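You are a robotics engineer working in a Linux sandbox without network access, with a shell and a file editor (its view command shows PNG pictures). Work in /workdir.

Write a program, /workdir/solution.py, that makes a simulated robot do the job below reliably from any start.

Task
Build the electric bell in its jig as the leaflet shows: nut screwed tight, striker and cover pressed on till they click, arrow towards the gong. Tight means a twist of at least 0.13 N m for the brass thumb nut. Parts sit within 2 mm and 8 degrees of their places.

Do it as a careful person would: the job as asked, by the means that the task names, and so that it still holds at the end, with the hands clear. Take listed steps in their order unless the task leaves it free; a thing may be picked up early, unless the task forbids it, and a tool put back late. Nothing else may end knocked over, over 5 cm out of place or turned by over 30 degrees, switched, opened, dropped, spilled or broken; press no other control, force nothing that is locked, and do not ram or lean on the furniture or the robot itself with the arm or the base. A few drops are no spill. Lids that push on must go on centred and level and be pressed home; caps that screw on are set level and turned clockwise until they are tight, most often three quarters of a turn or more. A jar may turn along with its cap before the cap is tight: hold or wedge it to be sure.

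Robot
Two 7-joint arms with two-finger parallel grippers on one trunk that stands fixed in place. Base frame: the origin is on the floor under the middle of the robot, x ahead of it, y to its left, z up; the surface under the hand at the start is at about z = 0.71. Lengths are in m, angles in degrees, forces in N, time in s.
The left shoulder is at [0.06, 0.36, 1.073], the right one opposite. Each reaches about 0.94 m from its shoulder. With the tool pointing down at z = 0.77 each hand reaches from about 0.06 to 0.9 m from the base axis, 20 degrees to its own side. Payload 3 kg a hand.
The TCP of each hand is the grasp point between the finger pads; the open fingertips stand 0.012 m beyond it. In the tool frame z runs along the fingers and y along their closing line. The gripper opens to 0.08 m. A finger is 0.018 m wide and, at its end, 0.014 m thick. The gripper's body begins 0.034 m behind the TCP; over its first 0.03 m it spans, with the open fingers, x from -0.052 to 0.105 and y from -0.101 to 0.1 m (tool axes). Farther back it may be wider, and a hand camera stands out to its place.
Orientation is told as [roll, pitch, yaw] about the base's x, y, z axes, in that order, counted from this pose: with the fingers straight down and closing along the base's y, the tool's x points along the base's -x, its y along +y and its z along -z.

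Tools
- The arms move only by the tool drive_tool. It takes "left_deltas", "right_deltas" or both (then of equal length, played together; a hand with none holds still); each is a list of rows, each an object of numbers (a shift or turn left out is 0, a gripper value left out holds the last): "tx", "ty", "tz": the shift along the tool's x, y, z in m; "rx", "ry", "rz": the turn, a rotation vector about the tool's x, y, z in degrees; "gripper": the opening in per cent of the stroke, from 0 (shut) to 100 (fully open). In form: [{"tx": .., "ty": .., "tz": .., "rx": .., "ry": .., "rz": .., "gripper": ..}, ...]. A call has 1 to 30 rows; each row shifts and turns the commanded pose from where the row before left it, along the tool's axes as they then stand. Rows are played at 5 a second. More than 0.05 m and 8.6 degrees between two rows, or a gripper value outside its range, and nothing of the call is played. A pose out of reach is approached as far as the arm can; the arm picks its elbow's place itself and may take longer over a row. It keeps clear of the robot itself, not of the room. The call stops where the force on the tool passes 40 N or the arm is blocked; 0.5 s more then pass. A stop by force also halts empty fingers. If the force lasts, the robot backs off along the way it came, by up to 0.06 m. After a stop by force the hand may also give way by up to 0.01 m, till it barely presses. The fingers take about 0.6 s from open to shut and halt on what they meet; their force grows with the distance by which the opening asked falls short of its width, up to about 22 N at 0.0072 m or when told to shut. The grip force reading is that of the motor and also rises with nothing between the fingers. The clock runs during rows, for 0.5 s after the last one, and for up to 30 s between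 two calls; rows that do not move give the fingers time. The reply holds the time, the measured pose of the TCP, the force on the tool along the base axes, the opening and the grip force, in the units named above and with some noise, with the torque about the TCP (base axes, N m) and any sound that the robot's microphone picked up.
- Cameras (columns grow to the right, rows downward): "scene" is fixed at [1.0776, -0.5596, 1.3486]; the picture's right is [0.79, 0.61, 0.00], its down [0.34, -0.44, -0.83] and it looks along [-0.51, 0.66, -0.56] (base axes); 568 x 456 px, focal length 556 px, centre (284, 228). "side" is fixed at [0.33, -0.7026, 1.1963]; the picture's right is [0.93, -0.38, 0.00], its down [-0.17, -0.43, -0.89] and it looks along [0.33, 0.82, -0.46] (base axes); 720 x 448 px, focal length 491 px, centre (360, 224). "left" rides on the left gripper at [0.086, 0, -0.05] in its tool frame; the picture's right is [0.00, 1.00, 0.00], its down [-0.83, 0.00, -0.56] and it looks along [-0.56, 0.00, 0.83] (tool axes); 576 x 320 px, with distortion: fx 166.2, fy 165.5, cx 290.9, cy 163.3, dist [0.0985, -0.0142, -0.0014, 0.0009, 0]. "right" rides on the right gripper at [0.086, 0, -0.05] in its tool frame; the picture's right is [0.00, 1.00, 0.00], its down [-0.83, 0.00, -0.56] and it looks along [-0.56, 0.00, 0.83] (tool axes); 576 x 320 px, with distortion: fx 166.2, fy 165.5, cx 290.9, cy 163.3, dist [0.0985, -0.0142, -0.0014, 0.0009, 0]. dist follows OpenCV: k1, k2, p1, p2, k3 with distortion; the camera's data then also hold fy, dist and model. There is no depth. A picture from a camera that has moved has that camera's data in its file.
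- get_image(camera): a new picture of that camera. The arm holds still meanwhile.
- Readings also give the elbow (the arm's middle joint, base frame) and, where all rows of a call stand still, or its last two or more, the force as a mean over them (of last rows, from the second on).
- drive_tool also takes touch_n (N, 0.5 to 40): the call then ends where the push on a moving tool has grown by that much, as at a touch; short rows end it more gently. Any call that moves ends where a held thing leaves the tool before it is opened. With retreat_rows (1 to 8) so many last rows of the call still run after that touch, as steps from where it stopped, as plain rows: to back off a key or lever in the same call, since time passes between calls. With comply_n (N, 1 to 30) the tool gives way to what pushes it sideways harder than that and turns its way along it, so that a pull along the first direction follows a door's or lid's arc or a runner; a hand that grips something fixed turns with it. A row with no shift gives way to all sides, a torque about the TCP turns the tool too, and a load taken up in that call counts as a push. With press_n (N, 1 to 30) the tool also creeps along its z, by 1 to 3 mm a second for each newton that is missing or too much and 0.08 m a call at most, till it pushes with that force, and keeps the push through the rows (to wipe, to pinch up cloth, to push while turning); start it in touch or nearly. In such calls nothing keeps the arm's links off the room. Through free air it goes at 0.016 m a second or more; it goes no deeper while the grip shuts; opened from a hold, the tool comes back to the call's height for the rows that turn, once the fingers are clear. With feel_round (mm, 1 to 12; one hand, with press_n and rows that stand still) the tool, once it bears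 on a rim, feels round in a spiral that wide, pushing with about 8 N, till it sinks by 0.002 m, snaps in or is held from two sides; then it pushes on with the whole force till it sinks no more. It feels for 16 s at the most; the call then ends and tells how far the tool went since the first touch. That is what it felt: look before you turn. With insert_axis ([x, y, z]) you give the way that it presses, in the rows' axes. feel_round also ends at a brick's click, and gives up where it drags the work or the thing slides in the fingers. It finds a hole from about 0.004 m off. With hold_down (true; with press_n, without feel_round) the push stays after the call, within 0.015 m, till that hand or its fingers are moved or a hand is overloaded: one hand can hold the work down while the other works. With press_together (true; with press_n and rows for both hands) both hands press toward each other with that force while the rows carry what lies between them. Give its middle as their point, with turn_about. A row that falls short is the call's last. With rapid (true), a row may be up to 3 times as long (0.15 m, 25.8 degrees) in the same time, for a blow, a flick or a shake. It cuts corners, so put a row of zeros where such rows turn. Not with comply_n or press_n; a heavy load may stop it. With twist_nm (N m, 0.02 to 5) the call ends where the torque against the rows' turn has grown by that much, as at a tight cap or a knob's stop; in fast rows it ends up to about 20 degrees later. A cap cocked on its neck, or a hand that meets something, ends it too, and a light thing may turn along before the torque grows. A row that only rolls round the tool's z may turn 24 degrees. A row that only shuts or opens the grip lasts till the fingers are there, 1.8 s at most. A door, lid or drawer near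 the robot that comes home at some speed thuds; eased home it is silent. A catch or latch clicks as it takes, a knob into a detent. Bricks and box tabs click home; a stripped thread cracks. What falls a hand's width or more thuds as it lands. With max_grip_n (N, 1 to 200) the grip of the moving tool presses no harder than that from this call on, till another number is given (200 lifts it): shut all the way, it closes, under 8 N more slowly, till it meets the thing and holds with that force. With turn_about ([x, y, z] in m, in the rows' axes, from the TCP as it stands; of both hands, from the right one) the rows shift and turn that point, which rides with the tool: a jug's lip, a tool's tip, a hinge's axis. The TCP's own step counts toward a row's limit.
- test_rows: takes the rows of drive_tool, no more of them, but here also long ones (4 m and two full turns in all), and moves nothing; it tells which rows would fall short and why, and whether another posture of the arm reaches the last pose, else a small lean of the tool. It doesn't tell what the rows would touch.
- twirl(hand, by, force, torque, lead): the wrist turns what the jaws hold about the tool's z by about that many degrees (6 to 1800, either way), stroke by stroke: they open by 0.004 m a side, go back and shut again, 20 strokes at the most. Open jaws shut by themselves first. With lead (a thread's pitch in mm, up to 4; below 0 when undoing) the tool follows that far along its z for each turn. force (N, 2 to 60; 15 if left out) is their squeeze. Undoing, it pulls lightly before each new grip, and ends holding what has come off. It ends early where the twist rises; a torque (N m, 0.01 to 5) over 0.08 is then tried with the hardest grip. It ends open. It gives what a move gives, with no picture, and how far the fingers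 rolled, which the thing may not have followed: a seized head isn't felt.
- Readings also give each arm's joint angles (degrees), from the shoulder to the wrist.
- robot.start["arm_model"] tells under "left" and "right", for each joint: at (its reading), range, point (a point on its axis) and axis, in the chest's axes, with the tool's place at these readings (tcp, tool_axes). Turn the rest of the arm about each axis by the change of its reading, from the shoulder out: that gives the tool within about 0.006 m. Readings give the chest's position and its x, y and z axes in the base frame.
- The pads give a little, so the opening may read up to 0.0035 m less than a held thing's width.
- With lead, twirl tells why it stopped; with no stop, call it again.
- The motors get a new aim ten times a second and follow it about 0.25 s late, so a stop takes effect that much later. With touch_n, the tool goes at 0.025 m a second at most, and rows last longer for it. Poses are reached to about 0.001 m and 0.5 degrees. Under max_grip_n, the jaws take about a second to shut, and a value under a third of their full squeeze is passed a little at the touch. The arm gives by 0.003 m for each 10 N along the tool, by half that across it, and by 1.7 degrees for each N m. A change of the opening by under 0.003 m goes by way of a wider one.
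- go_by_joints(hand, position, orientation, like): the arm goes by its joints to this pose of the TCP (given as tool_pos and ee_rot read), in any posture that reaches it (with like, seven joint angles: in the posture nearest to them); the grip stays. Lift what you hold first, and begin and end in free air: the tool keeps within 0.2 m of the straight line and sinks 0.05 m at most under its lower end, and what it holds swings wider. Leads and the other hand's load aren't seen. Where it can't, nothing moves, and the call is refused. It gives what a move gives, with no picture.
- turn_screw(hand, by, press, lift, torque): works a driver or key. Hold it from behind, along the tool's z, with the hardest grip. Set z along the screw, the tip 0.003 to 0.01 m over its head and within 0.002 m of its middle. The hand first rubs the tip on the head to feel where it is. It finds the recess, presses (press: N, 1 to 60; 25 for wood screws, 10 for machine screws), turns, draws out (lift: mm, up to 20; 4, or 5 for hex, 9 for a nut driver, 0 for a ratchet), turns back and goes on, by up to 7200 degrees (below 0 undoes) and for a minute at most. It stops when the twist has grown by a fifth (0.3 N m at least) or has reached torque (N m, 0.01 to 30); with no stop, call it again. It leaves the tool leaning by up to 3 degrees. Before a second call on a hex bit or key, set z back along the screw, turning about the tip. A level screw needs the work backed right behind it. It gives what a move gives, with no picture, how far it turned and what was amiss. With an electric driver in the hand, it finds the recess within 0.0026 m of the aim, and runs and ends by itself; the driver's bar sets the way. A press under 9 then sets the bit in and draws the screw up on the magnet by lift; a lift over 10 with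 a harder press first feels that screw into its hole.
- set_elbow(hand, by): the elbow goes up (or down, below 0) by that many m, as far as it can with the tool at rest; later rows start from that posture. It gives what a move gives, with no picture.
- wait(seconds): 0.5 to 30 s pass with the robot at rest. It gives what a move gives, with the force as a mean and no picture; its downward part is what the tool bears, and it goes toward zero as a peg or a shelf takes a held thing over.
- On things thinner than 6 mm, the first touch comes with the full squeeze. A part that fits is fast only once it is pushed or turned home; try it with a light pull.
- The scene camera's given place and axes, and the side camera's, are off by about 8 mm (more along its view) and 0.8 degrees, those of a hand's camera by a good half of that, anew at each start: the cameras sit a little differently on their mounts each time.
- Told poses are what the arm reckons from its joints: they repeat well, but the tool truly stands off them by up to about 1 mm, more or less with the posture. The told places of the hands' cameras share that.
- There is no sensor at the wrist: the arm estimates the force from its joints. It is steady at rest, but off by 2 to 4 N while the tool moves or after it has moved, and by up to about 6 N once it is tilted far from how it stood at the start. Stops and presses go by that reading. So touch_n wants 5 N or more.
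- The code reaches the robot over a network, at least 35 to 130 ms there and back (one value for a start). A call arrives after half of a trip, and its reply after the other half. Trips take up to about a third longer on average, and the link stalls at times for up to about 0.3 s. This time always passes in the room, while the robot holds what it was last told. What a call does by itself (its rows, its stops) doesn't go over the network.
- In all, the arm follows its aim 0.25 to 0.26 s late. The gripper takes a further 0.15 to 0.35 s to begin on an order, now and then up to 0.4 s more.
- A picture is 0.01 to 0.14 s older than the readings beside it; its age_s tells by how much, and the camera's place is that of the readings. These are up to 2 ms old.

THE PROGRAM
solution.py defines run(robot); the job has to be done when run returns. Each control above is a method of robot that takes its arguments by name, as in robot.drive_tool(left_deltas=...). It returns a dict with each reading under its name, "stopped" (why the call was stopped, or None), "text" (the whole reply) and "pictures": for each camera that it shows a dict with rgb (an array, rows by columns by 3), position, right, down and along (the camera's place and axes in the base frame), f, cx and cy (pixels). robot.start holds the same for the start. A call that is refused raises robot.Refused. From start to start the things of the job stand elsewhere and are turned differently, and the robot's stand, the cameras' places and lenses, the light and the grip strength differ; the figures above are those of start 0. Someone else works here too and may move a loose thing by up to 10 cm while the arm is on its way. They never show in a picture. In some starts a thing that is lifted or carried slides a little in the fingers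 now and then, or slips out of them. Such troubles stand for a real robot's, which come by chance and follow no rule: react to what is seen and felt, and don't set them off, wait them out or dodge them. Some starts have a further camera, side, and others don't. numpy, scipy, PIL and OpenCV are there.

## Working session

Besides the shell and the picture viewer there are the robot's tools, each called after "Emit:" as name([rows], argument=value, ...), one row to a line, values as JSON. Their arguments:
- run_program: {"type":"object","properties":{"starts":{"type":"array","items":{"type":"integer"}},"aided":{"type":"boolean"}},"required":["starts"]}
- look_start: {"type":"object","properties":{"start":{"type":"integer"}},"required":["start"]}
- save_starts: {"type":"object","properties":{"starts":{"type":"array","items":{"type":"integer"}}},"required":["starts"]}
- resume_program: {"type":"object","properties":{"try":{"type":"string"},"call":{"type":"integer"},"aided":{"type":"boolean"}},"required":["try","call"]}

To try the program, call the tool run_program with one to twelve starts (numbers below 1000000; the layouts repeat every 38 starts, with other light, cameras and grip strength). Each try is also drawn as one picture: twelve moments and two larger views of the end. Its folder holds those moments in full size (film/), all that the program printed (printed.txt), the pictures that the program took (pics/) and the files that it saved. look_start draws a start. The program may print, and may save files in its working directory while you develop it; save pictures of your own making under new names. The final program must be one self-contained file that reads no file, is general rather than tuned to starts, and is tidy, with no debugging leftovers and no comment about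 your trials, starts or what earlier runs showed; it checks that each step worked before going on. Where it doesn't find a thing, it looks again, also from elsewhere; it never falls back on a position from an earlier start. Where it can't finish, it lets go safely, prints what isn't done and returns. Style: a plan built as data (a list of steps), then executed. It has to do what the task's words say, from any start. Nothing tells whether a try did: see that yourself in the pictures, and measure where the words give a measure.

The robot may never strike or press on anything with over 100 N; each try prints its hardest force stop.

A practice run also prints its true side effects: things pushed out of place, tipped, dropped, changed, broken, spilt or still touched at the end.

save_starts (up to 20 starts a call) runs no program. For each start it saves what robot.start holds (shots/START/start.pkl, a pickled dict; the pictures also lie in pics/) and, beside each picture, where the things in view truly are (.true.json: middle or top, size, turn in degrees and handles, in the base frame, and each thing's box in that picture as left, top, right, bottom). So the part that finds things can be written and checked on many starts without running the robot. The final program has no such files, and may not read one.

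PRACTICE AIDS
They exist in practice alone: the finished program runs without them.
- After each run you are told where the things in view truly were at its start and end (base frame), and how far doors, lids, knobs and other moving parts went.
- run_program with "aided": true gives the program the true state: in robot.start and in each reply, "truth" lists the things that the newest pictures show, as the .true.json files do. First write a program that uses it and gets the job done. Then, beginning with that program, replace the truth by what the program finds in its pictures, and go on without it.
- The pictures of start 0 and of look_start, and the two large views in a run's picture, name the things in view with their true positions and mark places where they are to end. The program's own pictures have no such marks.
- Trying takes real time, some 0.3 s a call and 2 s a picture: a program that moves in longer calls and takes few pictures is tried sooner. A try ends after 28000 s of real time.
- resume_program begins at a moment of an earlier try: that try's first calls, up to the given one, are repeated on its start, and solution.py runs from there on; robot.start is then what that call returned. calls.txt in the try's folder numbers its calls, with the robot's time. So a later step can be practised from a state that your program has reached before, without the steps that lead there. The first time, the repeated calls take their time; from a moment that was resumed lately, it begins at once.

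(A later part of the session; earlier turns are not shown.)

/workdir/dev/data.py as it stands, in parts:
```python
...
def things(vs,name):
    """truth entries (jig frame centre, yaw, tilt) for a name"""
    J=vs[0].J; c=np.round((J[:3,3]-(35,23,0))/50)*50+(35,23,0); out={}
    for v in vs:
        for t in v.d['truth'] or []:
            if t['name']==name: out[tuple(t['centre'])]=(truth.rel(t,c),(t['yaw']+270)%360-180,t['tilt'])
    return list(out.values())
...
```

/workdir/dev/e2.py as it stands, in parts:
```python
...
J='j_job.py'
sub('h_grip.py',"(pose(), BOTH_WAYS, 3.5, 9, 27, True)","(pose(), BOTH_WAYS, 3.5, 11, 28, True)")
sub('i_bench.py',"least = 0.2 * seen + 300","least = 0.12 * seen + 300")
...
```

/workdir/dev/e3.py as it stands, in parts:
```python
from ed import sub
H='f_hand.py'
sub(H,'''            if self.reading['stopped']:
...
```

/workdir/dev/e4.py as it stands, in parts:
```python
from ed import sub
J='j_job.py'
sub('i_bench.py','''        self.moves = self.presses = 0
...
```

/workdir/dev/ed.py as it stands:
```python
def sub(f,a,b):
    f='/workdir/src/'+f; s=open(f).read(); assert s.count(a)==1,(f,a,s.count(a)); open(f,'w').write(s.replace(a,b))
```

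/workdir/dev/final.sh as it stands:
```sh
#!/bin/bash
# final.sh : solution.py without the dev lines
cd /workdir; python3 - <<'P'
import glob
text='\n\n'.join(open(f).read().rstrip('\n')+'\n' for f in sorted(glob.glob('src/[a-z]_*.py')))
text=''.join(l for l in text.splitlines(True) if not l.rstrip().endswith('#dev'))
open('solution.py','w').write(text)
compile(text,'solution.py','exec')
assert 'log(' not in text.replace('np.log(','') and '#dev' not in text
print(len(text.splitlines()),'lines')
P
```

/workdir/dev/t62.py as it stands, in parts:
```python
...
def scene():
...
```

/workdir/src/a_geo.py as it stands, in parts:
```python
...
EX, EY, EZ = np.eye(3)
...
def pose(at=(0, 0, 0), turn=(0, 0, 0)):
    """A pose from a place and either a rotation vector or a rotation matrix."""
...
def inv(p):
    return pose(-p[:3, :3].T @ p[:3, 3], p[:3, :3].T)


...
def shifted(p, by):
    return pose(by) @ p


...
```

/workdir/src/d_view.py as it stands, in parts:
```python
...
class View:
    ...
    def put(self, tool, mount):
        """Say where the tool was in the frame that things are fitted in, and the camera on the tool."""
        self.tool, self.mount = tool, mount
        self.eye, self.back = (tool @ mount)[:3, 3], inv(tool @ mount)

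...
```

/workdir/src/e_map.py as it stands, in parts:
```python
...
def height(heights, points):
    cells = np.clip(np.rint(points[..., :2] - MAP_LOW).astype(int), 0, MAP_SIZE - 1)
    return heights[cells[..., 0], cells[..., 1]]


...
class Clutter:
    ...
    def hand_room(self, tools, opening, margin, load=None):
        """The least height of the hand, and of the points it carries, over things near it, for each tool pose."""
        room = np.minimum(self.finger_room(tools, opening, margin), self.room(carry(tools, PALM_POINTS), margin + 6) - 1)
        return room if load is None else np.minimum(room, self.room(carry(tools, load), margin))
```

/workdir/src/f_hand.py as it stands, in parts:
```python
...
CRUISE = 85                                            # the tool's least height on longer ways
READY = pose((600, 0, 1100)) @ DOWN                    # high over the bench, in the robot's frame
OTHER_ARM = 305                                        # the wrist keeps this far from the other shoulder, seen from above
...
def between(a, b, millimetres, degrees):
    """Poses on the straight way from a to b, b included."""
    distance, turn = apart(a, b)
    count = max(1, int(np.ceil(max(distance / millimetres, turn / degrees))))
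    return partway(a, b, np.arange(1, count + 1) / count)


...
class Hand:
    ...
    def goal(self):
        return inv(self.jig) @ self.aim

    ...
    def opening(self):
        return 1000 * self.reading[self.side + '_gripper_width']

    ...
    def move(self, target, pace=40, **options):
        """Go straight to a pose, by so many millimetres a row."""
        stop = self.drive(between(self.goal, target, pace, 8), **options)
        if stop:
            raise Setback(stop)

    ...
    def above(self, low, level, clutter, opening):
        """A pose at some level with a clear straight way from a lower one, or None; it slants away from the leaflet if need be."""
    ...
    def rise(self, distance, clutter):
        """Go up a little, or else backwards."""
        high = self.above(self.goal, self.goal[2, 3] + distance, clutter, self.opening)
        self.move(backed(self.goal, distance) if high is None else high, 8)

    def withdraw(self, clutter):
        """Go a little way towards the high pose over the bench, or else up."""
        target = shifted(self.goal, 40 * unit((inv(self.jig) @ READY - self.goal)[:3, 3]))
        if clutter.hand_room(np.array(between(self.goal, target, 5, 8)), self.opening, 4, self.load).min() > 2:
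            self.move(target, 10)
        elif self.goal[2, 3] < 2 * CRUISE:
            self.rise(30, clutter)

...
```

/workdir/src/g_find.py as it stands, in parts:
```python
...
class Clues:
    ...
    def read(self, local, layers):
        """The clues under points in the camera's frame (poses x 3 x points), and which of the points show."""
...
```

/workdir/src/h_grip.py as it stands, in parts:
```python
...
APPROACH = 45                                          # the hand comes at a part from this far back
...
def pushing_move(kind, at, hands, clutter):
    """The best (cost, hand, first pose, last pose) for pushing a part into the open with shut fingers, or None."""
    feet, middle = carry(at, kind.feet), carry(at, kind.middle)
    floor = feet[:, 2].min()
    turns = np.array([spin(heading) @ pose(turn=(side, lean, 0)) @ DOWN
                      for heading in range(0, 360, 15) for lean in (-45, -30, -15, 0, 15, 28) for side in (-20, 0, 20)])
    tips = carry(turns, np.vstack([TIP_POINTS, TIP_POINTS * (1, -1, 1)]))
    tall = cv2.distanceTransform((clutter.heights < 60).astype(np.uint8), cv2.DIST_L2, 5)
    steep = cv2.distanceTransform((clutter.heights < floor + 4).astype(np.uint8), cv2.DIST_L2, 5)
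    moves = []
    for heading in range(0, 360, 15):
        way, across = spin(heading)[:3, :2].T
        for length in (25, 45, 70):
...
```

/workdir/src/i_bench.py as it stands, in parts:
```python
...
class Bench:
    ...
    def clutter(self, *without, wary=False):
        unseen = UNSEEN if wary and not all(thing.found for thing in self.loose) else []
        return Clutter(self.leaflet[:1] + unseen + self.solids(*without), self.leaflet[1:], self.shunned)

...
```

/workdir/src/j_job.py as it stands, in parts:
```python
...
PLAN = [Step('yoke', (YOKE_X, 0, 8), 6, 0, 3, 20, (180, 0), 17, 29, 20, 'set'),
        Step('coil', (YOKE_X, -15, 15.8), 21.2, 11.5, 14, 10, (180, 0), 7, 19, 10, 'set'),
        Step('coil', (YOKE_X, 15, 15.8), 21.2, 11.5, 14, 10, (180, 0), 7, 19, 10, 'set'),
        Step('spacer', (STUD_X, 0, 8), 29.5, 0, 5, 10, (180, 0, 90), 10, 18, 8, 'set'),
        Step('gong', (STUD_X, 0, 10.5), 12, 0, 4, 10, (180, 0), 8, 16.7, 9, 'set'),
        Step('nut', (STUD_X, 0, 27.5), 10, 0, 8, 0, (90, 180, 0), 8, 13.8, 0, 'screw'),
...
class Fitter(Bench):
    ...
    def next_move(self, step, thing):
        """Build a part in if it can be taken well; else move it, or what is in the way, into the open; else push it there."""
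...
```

```bash
cd /workdir; cat src/i_bench.py src/b_kit.py; cat dev/t62.py
```

```text
# ---------------------------------------------------------------- the bench: what lies where, and the hands that look at it

PARK = {'left': pose((250, 620, 1100), (0, 0, 40)) @ DOWN, 'right': pose((300, -620, 1100), (0, 0, -40)) @ DOWN}
OUTLOOKS = [pose((x, y, 1100)) @ DOWN for x, y in ((500, -50), (620, -200), (400, -200), (600, 50))]
# Each hand's round of views: the spot looked at, the heading, the lean and the distance.
TOUR = {'right': [((0, 0, 0), 180, 34, 170), ((0, 0, 0), 90, 25, 230), ((70, 120, 0), 90, 10, 210),
                  ((200, 10, 0), 90, 10, 220), ((200, 0, 0), 0, 25, 200)],
        'left': [((0, 0, 0), 0, 34, 170), ((0, 0, 0), 90, 25, 230), ((-70, 120, 0), 90, 10, 210),
                 ((-120, -20, 0), 90, 10, 220), ((-180, 0, 0), 180, 28, 220)]}
UNSEEN = [box('any', (-300, 350), (-150, 200), (0, 50))]               # where a thing that isn't found may be
JIG = Shape(LANDMARKS.solids[:4] + BASE[1:6], 1.5)


class Thing:
    """A loose thing: where it was last, and which hand's close views that rests on."""

    def __init__(self, name):
        self.kind = KINDS[name]
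        self.at, self.found, self.witness, self.views = None, False, None, []
        self.sought = self.seated = self.fast = self.built = False
        self.moves = self.presses = 0
        self.felt = np.inf                                # how far from its seat's height the fingertips found it

    def put(self, at, found=True):
        self.at, self.found, self.witness, self.views = at, found, None, []
        self.sought &= not found

    @property
    def middle(self):
        return carry(self.at, self.kind.middle)

    @property
    def solids(self):
        return [s.moved(self.at) for s in self.kind.solids] if self.found else []


class Bench:
    def __init__(self, robot):
        self.robot = robot
        self.hands = [Hand(robot, side) for side in ('right', 'left')]
        self.active = None
        self.things = [Thing(name) for name in ('cover', 'tape', 'gong', 'coil', 'coil', 'striker', 'nut', 'spacer', 'yoke')]
        # Till the leaflet is found, all the room in which it may stand counts as taken.
        self.leaflet = [Solid(s.material, np.vstack([carry(pose((-472, y, BENCH_Z)), s.corners) for y in (-25, 15)])) for s in LEAFLET]
        self.shunned = []
        self.chance = np.random.default_rng(0)

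    @property
    def loose(self):
        return [thing for thing in self.things if thing.kind.name in PINCHES and not (thing.seated or thing is self.active.thing)]

    def solids(self, *without):
        return [s for thing in self.things if thing not in without for s in thing.solids]

    def clutter(self, *without, wary=False):
        unseen = UNSEEN if wary and not all(thing.found for thing in self.loose) else []
        return Clutter(self.leaflet[:1] + unseen + self.solids(*without), self.leaflet[1:], self.shunned)

    def clues(self, views, *without):
        solids = self.leaflet + self.solids(*without)
        return [Clues(view, solids) for view in views]

    def park(self, hand):
        hand.follow(inv(hand.jig) @ READY, self.clutter())
        hand.swing_to(PARK[hand.side])

    def use(self, hand):
        """Make way for a hand by parking the other."""
        if self.active is not hand:
            self.park(self.active)
            self.active = hand
            hand.swing_to(READY)

    def look_at(self, hand, spot, wishes, costs):
        """A view of a spot from the cheapest (heading, lean, distance) that the hand can get to, or None."""
        self.use(hand)
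        clutter = self.clutter(wary=True)
        tools = np.array([hand.facing(spot, *wish) for wish in wishes])
        joints, room = hand.postures(tools, clutter)
        costs = costs + np.abs(joints - hand.joints).max(1) / 150 + np.maximum(25 - room, 0) / 15
        costs[(room < 6) | (clutter.hand_room(tools, 80, 8) < 7)] = np.inf
        for k in np.argsort(costs)[:12]:
            if np.isfinite(costs[k]) and hand.route(tools[k], clutter, 80) is not None:
                hand.travel(tools[k], clutter, 80)
                return hand.look()
        return None

    def tour(self, hand, vary=0):
        """Views of one hand's half of the bench; with vary, from other places each time."""
        changes, views = np.mgrid[-40:41:20, -10:31:10, -30:31:30].reshape(3, -1).T, []
        for spot, *wish in TOUR[hand.side]:
            spot, wish = spot + vary * self.chance.uniform(-50, 50, 3) * (1, 1, 0), wish + vary * self.chance.uniform(-60, 60) * EX
            views.append(self.look_at(hand, spot, wish + changes, norm(changes / (20, 8, 30))))
        return [view for view in views if view is not None]

    def inspect(self, thing, hand):
        """Close views of a thing from two sides; of a lying one, on to its ends."""
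        wishes = np.array([(heading, lean, distance) for heading in range(0, 360, 20)
                           for lean, distance in ((34, 160), (20, 175), (48, 165), (30, 210), (56, 185))])
        spot, views = thing.middle, []
        eyes = np.array([(hand.facing(spot, *wish) @ hand.mount)[:3, 3] for wish in wishes])
        others, points = self.leaflet + BOARD + BASE + self.solids(thing), carry(thing.at, thing.kind.feet[:40])
        costs = np.abs(wishes[:, 1] - 34) / 30 + (wishes[:, 2] - 160) / 30 + [4 * hidden(others, points, eye).mean() for eye in eyes]
        if abs(thing.at[2, 2]) < 0.5:
            costs -= 3 * np.abs(unit(eyes - spot) @ thing.at[:3, 2])
        for _ in range(2):
            view = self.look_at(hand, spot, wishes, costs)
            if view is not None:
                views.append(view)
                costs = costs + np.maximum(50 - angle(eyes - spot, view.eye - spot), 0) / 10
        return views

    def survey(self, hand, vary):
        """A hand's round of views, from which it learns just where the jig is and how its camera sits."""
        views = self.tour(hand, vary)
        if len(views) < 3:
            raise Setback('the %s hand cannot get round the jig' % hand.side)
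        mount = find_pads(views, hand.mount)
        guesses = [hand.jig] + [find_jig(view, mount)[1] for view in views[:2]]
        share, jig, mount = max((calibrate(views, guess, mount) for guess in guesses), key=itemgetter(0))
        log('calibrated', hand.side, share)  #dev
        if share < 0.35:
            raise Setback('the jig does not show clearly')
        hand.jig, hand.mount = jig, mount
        for view in views:
            view.put(inv(jig) @ view.told, mount)
        return views

    def start(self, vary):
        """Find the jig, learn how each camera sits, and find everything; with vary, from other places than before."""
        right, left = self.hands
        score, jig = max((find_jig(View(self.robot.start['pictures'][h.side], tool_pose(self.robot.start, h.side), 80), h.mount)
                          for h in self.hands), key=itemgetter(0))
        log('jig', score, jig[:3, 3])  #dev
        if self.active is None:
            left.swing_to(PARK['left'])
            self.active = right
        for outlook in OUTLOOKS:
            if score < 0.35:
                self.use(right)
                right.swing_to(outlook)
                score, jig = find_jig(right.look(), right.mount)
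        if score < 0.35:
            raise Setback('the jig was not found')
        views, left.jig = [], jig
        for hand in self.hands:
            hand.jig = jig
            views += self.survey(hand, vary)
            jig = hand.jig
        at, share = find_leaflet(views)
        if share > 0.3:
            self.leaflet = [s.moved(at) for s in LEAFLET]
        self.find(self.things, views, self.things, 0.25)

    def find(self, things, views, wanted, bar):
        """Look for things in some views. A wanted one that shows where it was needs only a fair match, and is lost without it.
        Elsewhere it has to pass the bar. Any other thing stays as it was unless it shows clearly, and not too far off."""
        known = [thing.found and thing not in wanted for thing in things]
        for thing in things:
            thing.found = False
        clues = self.clues(views)
        for thing, stays in zip(things, known):
            kind, solids = thing.kind, self.solids()
            heights = GROUND if kind.name == 'tape' else stamp(GROUND.copy(), self.leaflet[:1] + solids)
            score, at, seen = locate(kind, clues, heights, self.leaflet + BOARD + PILLAR + solids, thing.at, thing in wanted, self.chance)
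            log('  find', kind.name, 'q%.2f seen %d' % (score / max(seen, 1), seen), None if at is None else carry(at, kind.middle).round(1), 'tilt %d' % (-1 if at is None else angle(at[:3, 2], EZ)), 'was', None if thing.at is None else thing.middle.round(1), stays)  #dev
            if thing not in wanted:
                least = 0.6 * seen + 2000
            elif thing.at is not None and norm(carry(at, kind.middle) - thing.middle) < 15:
                least = 0.12 * seen + 300
            else:
                least = bar * seen + 1200
            thing.found = stays
            if score > least:
                thing.put(max(at @ kind.twins, key=lambda at: round(at[2, 2], 3)))
            for clue in clues if thing.found and thing is not things[-1] else ():
                clue.add(thing.solids)

    def review(self, views, *wanted, bar=0.6):
        """Bring the places of the loose things up to date from some views."""
        others = [thing for thing in self.loose if thing not in wanted and thing.at is not None]
        clues, doubted = self.clues(views, *self.loose), []
        for thing in others:
            if thing.found and thing.kind.gone(thing.at, clues):
                log('  gone', thing.kind.name, thing.middle)  #dev
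                thing.put(thing.at, False)
            total, seen = thing.kind.rate(thing.at[None], clues) if thing.found else (-np.inf, 0)
            if total < 0.1 * seen - 300:
                doubted.append(thing)
        del clues
        if wanted or doubted:
            self.find([thing for thing in self.things if thing in wanted or thing in doubted], views, wanted, bar)

    def study(self, thing, hand):
        """Take a close look at a thing; the hand can then go for it, unless it has moved out of the middle of the views."""
        spot, views = thing.middle, self.inspect(thing, hand)
        if views:
            self.review(views, thing)
        if thing.found and norm(thing.middle - spot) < 30:
            thing.witness, thing.views = hand, views

    def nearest(self, thing):
        """The hands, the one on a thing's side first."""
        return sorted(self.hands, key=lambda hand: 0 if thing.at is None else -hand.chain.sense * thing.middle[0])

    def seek(self, thing):
        """Look for a lost thing: round where it was last, then all over the bench."""
        thing.sought, views = True, []
        if thing.at is not None:
            self.study(thing, self.nearest(thing)[0])
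        for hand, bar in zip(self.nearest(thing), (0.8, 0.1)):
            if not thing.found:
                views += self.tour(hand, vary=1)
                self.review(views, thing, bar=bar)
        if not thing.found:
            raise Setback('the %s was not found' % thing.kind.name)

    def jig_shift(self, views):
        """Where the jig truly is in some close views."""
        return refine(JIG, np.eye(4), views, (3, 2, 1.5, 1.5), (1, 1, 1, 0.2, 0.2, 0.3), self.solids())[0]
# ---------------------------------------------------------------- the kit, the bench and the hand
# The jig's frame has its origin under the middle of the bell's base, on top of the board;
# x runs towards the gong, y away from the robot. A part's frame lies parallel to it once the part is built in.

BENCH_Z = -15
STUD_X, YOKE_X, PILLAR_X, COVER_X = 36, -29.3, -56.3, -39.3
TIP = 11.85


def dot(material, radius, z, at=(0, 0)):
    return lathe(material, [(radius, z), (radius, z + (0.06 if z else -0.06))], at, 16)


def rim(material, outer, inner, zs):
    """A rectangular frame, as four mitred bars."""
    (a, b), (c, d) = outer, inner
    return (mirrored(prism(material, [(-a, b), (a, b), (c, d), (-c, d)], zs))
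            + [prism(material, [(s * a, -b), (s * a, b), (s * c, d), (s * c, -d)], zs) for s in (1, -1)])


BENCH = [box('wood', (-700, 480), (-135, 700), (BENCH_Z - 30, BENCH_Z))]
BOARD = [box('board', (-250, 250), (-100, 100), (BENCH_Z, 0))]
FITTINGS = (rim('white', (83.8, 48.8), (76.7, 41.6), (0, 6.6))
            + [box('white', (-45, 45), (-95, -81), (0, 0.1)), box('white', (-209, -193), (-1.3, 41.9), (0, 12.7))]
            + [lathe('steel', [(3, 0), (3, 2), (1.5, 4)], at, 8) for at in ((-203, -52), (-136, -52), (224, -52), (224, 45))])
PILLAR = [box('black', (PILLAR_X - 5.7, PILLAR_X + 5.7), (-15.7, 15.7), (8, 38))]
BASE = ([box('black', (-75, 75), (-40, 40), (0, 8)),
         lathe('steel', [(3.7, 8), (3.7, 26)], (STUD_X, 0), 12), lathe('steel', [(2.5, 26), (2.5, 37.5)], (STUD_X, 0), 12)]
        + PILLAR + mirrored(lathe('steel', [(1.8, 38), (1.8, 44.5)], (PILLAR_X, 9), 12))
        + mirrored(lathe('brass', [(3.5, 8), (3.5, 11)], (66.2, 31.1), 12))
        + mirrored(box('black', (YOKE_X - 8.4, YOKE_X + 8.4), (10, 25.5), (8, 14))))
FURNITURE = [box('card', (-97, 97), (-120, 120), (0, 142)).moved(pose((-383, 268, BENCH_Z), (0, 0, 4))),
             box('machine', (-270, 300), (250, 700), (BENCH_Z, 80)),
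             box('machine', (-340, 300), (335, 700), (BENCH_Z, 245)),
             box('machine', (-700, -300), (345, 700), (BENCH_Z, 480)),
             box('machine', (-340, 300), (520, 700), (BENCH_Z, 480))]
LEAFLET = [box('plate', (-210, 210), (-96, 96.5), (0, 1.7)),
           Solid('card', [(x, y, z) for x in (-210, 210) for y, z in ((-96, 3), (-93, 2), (46, 265), (49, 263))]),
           Solid('card', [(x, y, z) for x in (-127, 127) for y, z in ((-92, 2), (95, 2), (15, 200))])]
LANDMARKS = Shape(rim('print', (83.8, 48.8), (76.9, 41.55), (6.5, 6.6)) + [box('board', (-250, 250), (-100, 100), (-0.1, 0))], 3)

YOKE = ([box('steel', (-5.8, 5.8), (-22.85, 22.85), (0, 7.8))]
        + mirrored(Solid('iron', [(i * r, 15 + j * r, z) for i in (1, -1) for j in (1, -1)
                                  for r, z in ((3.5, 7.8), (3.5, 27), (2.3, 29))])))
FLANGE = [(i * x, j * y) for i in (1, -1) for j in (1, -1) for x, y in ((12.4, 2), (12.1, 6), (9.8, 9.8), (5.9, 11.9))]
COIL = [prism('flange', FLANGE, (0, 1)), prism('flange', FLANGE, (18, 19)), lathe('copper', [(9.3, 1), (9.3, 18)]),
        box('label', (-12, 12), (-5.6, 5.6), (19, 19.04)),
        box('hole', (-3.65, 3.65), (-3.65, 3.65), (19.04, 19.1)), box('hole', (-3.65, 3.65), (-3.65, 3.65), (-0.06, 0))]
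SPACER = [lathe('white', [(8.9, 0), (8.9, 18)]), dot('bore', 4.2, 0), dot('bore', 4.2, 18)]
GONG = [lathe('mirror', [(28.9, 0), (28.9, 5), (27.4, 12.7)], sides=36),
        lathe('chrome', [(27.3, 12.7), (25.3, 14.4), (17, 15.9), (10, 16.7), (5, 17)], sides=36), dot('hole', 4, 17)]
NUT = [lathe('brass', [(10, 0), (10, 11.3), (7.6, 13.8)]), dot('hole', 3.1, 0)]
STRIKER = ([box('brass', (-5.9, 5.9), (-15.9, 15.9), (0, 11.6)), box('steel', (5.9, 15.4), (-7, 7), (1.9, 2.3)),
            box('steel', (15.4, 39.2), (-21, 21), (2, 3.4)), box('steel', (39.2, 71), (-0.6, 0.6), (2.6, 3.8)),
            lathe('brass', [(3.2 * np.cos(t), 3.2 * np.sin(t) - 7.6) for t in np.radians([-72, -36, 0, 36, 72])], (70.9, 0), 12)]
           + mirrored(dot('hole', 2.35, 11.6, (0, 9))) + mirrored(dot('hole', 2.35, 0, (0, 9))))
COVER = [box('red', (-28.9, 28.9), (-34.5, 34.5), (0, 46.9)), box('print', (-21.1, 5.2), (-6.7, 6.7), (46.9, 46.96)),
         prism('print', [(11.9, 8.5), (11.9, -8.5), (24.5, 0)], (46.9, 46.96)), box('slot', (28.9, 28.96), (-3.6, 3.6), (0, 36.8))]
TAPE = [prism('tape', [(r * np.cos(t), r * np.sin(t)) for r in (38, 46) for t in np.radians([a, a + 15])], (0, 8))
        for a in range(0, 360, 15)]

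PALM = [Solid('hand', [(i * x, j * y, z) for i in (1, -1) for j in (1, -1)
                       for x, y, z in ((15, 92, -34), (20, 101, -45), (24, 101, -110), (32, 30, -75), (32, 30, -110))]),
        box('hand', (-52, -30), (-16, 16), (-84, -41)),
        Solid('hand', [(x, y, z) for y in (-17, 17) for x, z in ((86, -41), (109, -64), (87, -86), (65, -58), (28, -95))]),
        lathe('hand', [(46, -95), (46, -160)], sides=12), box('hand', (-34, 34), (-97, 97), (-148, -105))]
FINGER = [box('hand', (-9, 9), (0, 14.5), (-6.5, TIP)),
          Solid('hand', [(i * x, y, z) for i in (1, -1) for x, y, z in ((9, 9, -6.5), (9, 17, -6.5), (11, 10, -34), (11, 27, -34))])]
PADS = Shape(mirrored(box('pad', (-9.4, 9.4), (40.4, 49.1), (-5.8, 8.5))))
from tidy import *
def scene():
    cal,leaf,ats=pickle.load(open('/tmp/b193.pkl','rb'))
    r=R(); r.start=pickle.load(open('/workdir/shots/3/start.pkl','rb')); b=Fitter(r); b.active=b.hands[1]
    for h,c in zip(b.hands,cal): h.jig,h.mount=c
    b.leaflet=[Solid(s.material,c) for s,c in zip(LEAFLET,leaf)]
    for t,a in zip(b.things,ats): t.put(a)
    for step in PLAN[:6]:
        t=[t for t in b.things if t.kind.name==step.part and not t.built][0]; t.put(pose(step.seat)); t.seated=t.built=True; b.chosen[step]=t
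    s=b.things[5]; s.put(pickle.load(open('/tmp/s193.pkl','rb')))
    return b,s
if __name__=='__main__':
    b,s=scene(); cl=b.clutter(s); print(s.at, [x.corners.round() for x in b.leaflet[1:2]])
    g=grips_on(s.kind,s.at,cl); print(len(g)); 
    from collections import Counter
    print(Counter((x['pinch'],x['turn'],x['lean']) for x in g))
    sl=shortlist(s.at,g,cl); print('short',[(x['pinch'],x['turn'],x['lean']) for x in sl])
    for h in b.hands:
        if len(sl): print(h.side,reach_cost(h,s.at@sl['pose'],cl))
    feet,middle=carry(s.at,s.kind.feet),s.middle; floor=feet[:,2].min(); print('floor',floor)
    for heading in range(0,360,15):
        way=spin(heading)[:3,0]
        print(heading,[round((height(cl.heights,sw:=np.vstack([feet+k*way for k in range(3,L+1,6)]))>sw[:,2]+2).mean(),3) for L in (25,45,70)],end='; ')
```

```bash
cd /workdir/dev; cat tidy.py | head -30; python3 - <<'P'
from ed import sub
sub('h_grip.py',"    floor = feet[:, 2].min()\n","    floor = max(feet[:, 2].min(), height(clutter.heights, middle))\n")
P
./final.sh; cat > t63.py <<'P'
from t62 import *
import time
b,s=scene()
t=time.time(); m=b.next_move(PLAN[6],s); print(time.time()-t, m and (m.action.__name__,m.thing.kind.name,m.hand.side))
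if m and m.action.__name__=='push': print(m.first.round(2),(m.second-m.first)[:3,3])
P
python3 t63.py
```

```text
# views of a run of the tidy build, from its pics/
from lib import *
import lib
from PIL import Image
def log(*a): pass
lib.log=log
class R: Refused=KeyError
def names(run): return sorted((os.path.basename(f)[:-5] for f in glob.glob('/workdir/runs/%s/pics/*.json'%run) if '/000_' not in f and 'true' not in f),key=lambda n:int(n.split('_')[0]))
def picture(run,name):
    d=json.load(open('/workdir/runs/%s/pics/%s.json'%(run,name))); d['rgb']=np.array(Image.open('/workdir/runs/%s/pics/%s.png'%(run,name)).convert('RGB')); return d
def bench(run):
    n=int(run.split('start')[1]); r=R(); r.start=pickle.load(open('/workdir/shots/%d/start.pkl'%(n%38),'rb'))
    b=Fitter(r); b.active=b.hands[1]; b.run=run; ns=names(run); b.m0={h.side:h.mount for h in b.hands}; allv=[]
    for h,some in zip(b.hands,(ns[:5],ns[5:10])):
        vs=[raw(b,n) for n in some]; mount=find_pads(vs,h.mount)
        share,h.jig,h.mount=max((calibrate(vs,find_jig(v,mount)[1],mount) for v in vs[:2]),key=itemgetter(0))
        allv+=[tv(b,n) for n in some]
    b.leaflet=[s.moved(find_leaflet(allv)[0]) for s in LEAFLET]
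    return b,allv
def raw(b,name,opening=80):
    p=picture(b.run,name); side=name.split('_')[1]; v=View(p,camera_pose(p)@inv(b.m0[side]),opening); v.side=side; v.name=name; return v
def tv(b,name,opening=80):
    v=raw(b,name,opening); h=[h for h in b.hands if h.side==v.side][0]; v.put(inv(h.jig)@v.told,h.mount); return v
2077 lines
2.103820562362671 ('push', 'striker', 'left')
[[  -0.85   -0.26   -0.45 -248.34]
 [  -0.23    0.97   -0.12   85.94]
 [   0.47    0.     -0.88   17.19]
 [   0.      0.      0.      1.  ]] [73.  0.  0.]
```

```bash
cd /workdir/dev; python3 - <<'P'
from ed import sub
sub('f_hand.py','''    def withdraw(self, clutter):
''','''    def draw_in(self, clutter):
        """Bring a part that was taken up at the bench's front edge in over the board, where it would not fall far."""
        inwards = (INLAND - self.goal[1, 3]) * EY
        for up in (10, 22, 35) if inwards[1] > 15 else ():
            low = self.above(self.goal, self.goal[2, 3] + up, clutter, self.opening)
            way = [] if low is None else between(low, shifted(low, inwards), 5, 8)
            if way and clutter.hand_room(np.array(way), self.opening, 3, self.load).min() > 3:
                self.move(low, 8)
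                self.move(way[-1], 5, touch_n=12)
                break

    def withdraw(self, clutter):
''')
sub('f_hand.py','''READY = pose(''','''INLAND = -65                                           # from this y on, a part is well away from the bench's front edge
READY = pose(''')
sub('j_job.py','''        thing.put(thing.at, False)
        hand.rise(APPROACH, self.clutter())
''','''        thing.put(thing.at, False)
        clutter = self.clutter()
        hand.draw_in(clutter)
        hand.rise(APPROACH, clutter)
''')
P
./final.sh; ls /workdir/runs | tail -12; cat /workdir/runs/022_start200/printed.txt | head -20; grep -n "" /workdir/runs/022_start200/calls.txt | sed -n 1,5p; wc -l /workdir/runs/022_start200/calls.txt; ls /workdir/runs/022_start200; cat lib.py | head -40
```

```text
2091 lines
021_start131
021_start132
021_start151
022_start193
022_start199
022_start200
022_start201
022_start204
022_start210
022_start215
022_start216
022_start218
nut: stopped in row 1 (right hand): the held thing left the tool; the commanded pose is now the measured one
nut: the nut was not found
Not done: nut, striker, cover
1:1 2.5 s go_by_joints
2:2 5.8 s drive_tool
3:3 6.9 s wait
4:4 7.0 s get_image
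5:5 11.0 s drive_tool
852 /workdir/runs/022_start200/calls.txt
calls.txt
film
film.png
pics
printed.txt
solution.py
import sys,glob,pickle,os,time,json
for _f in sorted(glob.glob('/workdir/src/[a-z]_*.py')): exec(compile(open(_f).read(),_f,'exec'),globals())
np.set_printoptions(precision=2,suppress=True,linewidth=170)
def load(f):
    d=pickle.load(open(f,'rb')); v=View(d['picture'],d['told'],d['opening']); v.m0=v.mount
    v.d=d; v.side=d['side']; v.name=os.path.basename(f)[:-4]; v.put(inv(d['jig'])@v.told,d['mount']); return v
def overlay(v,items,sc=5,size=(100,90),c=None,g=0.7,col=(0,255,0),r=14,label=''):
    uvs=[]
    for sh,T in items:
        i,_=sh.edges(carry(inv(T),v.eye)); P=carry(T,sh.points[i]); P=P[carry(v.back,P)[:,2]>10]; uvs.append(v.project(P))
    if c is None: c=(uvs[0].min(0)+uvs[0].max(0))/2
    elif len(c)==3: c=v.project(np.array([c],float))[0]
    o=np.array(c)-np.array(size)/2
    im=cv2.warpAffine(v.rgb,np.array([[sc,0,-o[0]*sc],[0,sc,-o[1]*sc]],float),(int(size[0]*sc),int(size[1]*sc)),flags=cv2.INTER_CUBIC)
    im=(255*(im/255.)**g).astype(np.uint8)[:,:,::-1].copy()
    for uv in uvs:
        for u in (uv-o)*sc: cv2.circle(im,(int(u[0]*16),int(u[1]*16)),r,col,-1,cv2.LINE_AA,4)
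    cv2.putText(im,getattr(v,'name','')+' '+label,(3,14),0,.45,(0,255,255),1)
    return im
def full(v,items,sc=1.5,**k): return overlay(v,items,sc,(576,320),(288,160),r=k.pop('r',8),**k)
def sheet(ims,cols,out='/workdir/pics/m.png'):
    ims=list(ims)
    while len(ims)%cols: ims.append(ims[0]*0)
    cv2.imwrite(out,np.vstack([np.hstack(ims[i:i+cols]) for i in range(0,len(ims),cols)]))
def ortho(v,xs,ys,z,res=0.5):
    X,Y=np.meshgrid(np.arange(*xs,res),np.arange(ys[1],ys[0],-res))
    return sample(v.rgb,v.project(np.stack([X,Y,X*0+z],-1)),cv2.INTER_CUBIC)[:,:,::-1].copy()
```

```bash
cd /workdir/dev; cat > t64.py <<'P'
from t62 import *
b,s=scene()
nut=b.things[6]; nut.seated=nut.built=False
s.put(pose((150,60,0)))
rng=np.random.default_rng(1)
for at in (pose((120,-119,-15)),pose((-150,-120,-15)),pose((270,-110,-15)),pose((0,-88,0.1)),pose((60,-122,-5),(90,0,0))@pose((0,0,-7))):
    nut.put(at)
    m=b.next_move(PLAN[5],nut)
    print(nut.middle, m and (m.action.__name__,m.thing.kind.name,m.hand.side))
    if not m or m.action.__name__=='push': continue
    h=m.hand; tool=at@m.first['pose']; h.aim=h.jig@tool; h.thing=nut; h.held=inv(m.first['pose']); nut.put(at,False)
    h.reading=dict(h.reading); h.reading[h.side+'_gripper_width']=m.first['width']/1000
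    def move(t,pace,**k): print('   move',(t-tool)[:3,3],pace,k); h.aim=h.jig@t
    h.move=move; cl=b.clutter(); h.draw_in(cl); h.rise(APPROACH,cl); h.thing=None
P
python3 t64.py; cd /workdir; python3 - <<'P'
import json,glob,numpy as np
ys=[]
for f in sorted(glob.glob('shots/*/pics/*scene*.true.json'))[:1]:
    print(f); print(open(f).read()[:1500])
P
```

```text
[ 120.   -119.     -8.13] ('build_in', 'nut', 'left')
   move [ 0.  0. 22.] 8 {}
   move [ 0. 54. 22.] 5 {'touch_n': 12}
   move [ 0. 54. 67.] 8 {}
[-150.   -120.     -8.13] ('build_in', 'nut', 'left')
   move [-0.  0. 22.] 8 {}
   move [-0. 55. 22.] 5 {'touch_n': 12}
   move [-0. 55. 67.] 8 {}
[ 270.   -110.     -8.13] ('build_in', 'nut', 'left')
   move [ 0.  0. 10.] 8 {}
   move [ 0. 45. 10.] 5 {'touch_n': 12}
   move [ 0. 45. 55.] 8 {}
[  0.   -88.     6.97] ('build_in', 'nut', 'left')
   move [-0.  0. 10.] 8 {}
   move [-0. 23. 10.] 5 {'touch_n': 12}
   move [-0. 23. 55.] 8 {}
[  60.   -121.87   -5.  ] ('shift', 'nut', 'left')
   move [ 0.  0. 22.] 8 {}
   move [ 0.   61.75 22.  ] 5 {'touch_n': 12}
   move [ 0.   61.75 67.  ] 8 {}
shots/0/pics/000_scene.true.json
{"time_s": 0.0, "things": [{"name": "iron yoke", "centre": [0.606, 0.086, 0.739], "size": [0.012, 0.046, 0.029], "yaw": -81.0, "tilt": 0, "foot_top_z": [0.725, 0.754], "box": [287, 247, 312, 268]}, {"name": "bell coil", "centre": [0.438, 0.101, 0.734], "size": [0.026, 0.024, 0.019], "yaw": -102.0, "tilt": 0, "foot_top_z": [0.725, 0.744], "box": [228, 216, 243, 231]}, {"name": "bell coil", "centre": [0.409, 0.191, 0.723], "size": [0.026, 0.024, 0.019], "yaw": 89.0, "tilt": 90, "foot_top_z": [0.706, 0.741], "box": [246, 197, 262, 212]}, {"name": "white gong spacer", "centre": [0.529, -0.236, 0.734], "size": [0.018, 0.018, 0.018], "yaw": 45.0, "tilt":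 0, "foot_top_z": [0.725, 0.743], "box": [122, 334, 136, 351]}, {"name": "chrome gong", "centre": [0.436, 0.001, 0.733], "size": [0.058, 0.058, 0.017], "yaw": -83.0, "tilt": 0, "foot_top_z": [0.725, 0.742], "box": [183, 237, 215, 260]}, {"name": "brass thumb nut", "centre": [0.527, -0.31, 0.717], "size": [0.02, 0.02, 0.014], "yaw": 106.0, "tilt": 180, "foot_top_z": [0.71, 0.724], "box": [81, 372, 96, 388]}, {"name": "bell striker", "centre": [0.61, 0.176, 0.731], "size": [0.08, 0.042, 0.023], "yaw": -115.0, "tilt": 8, "foot_top_z": [0.714, 0.748], "box": [310, 226, 352, 246]}, {"name": "red bell cover", "centre": [0.672, -0.232, 0.741], "size": [0.058, 0.069, 0.047], "yaw": 14.0, "tilt": 17, "foot_top_z": [0.71, 0.772], "box": [164, 347, 232, 423]}, {"name": "wound coil", "centre": [0.898, -0.126, 0.937], "size": [0.026, 0.024, 0.01
```

```bash
cd /workdir; dev/final.sh; cp solution.py dev/final_3.py; free -m
```

```text
2091 lines
               total        used        free      shared  buff/cache   available
Mem:            3984         366        3552          13         307        3617
Swap:              0           0           0
```

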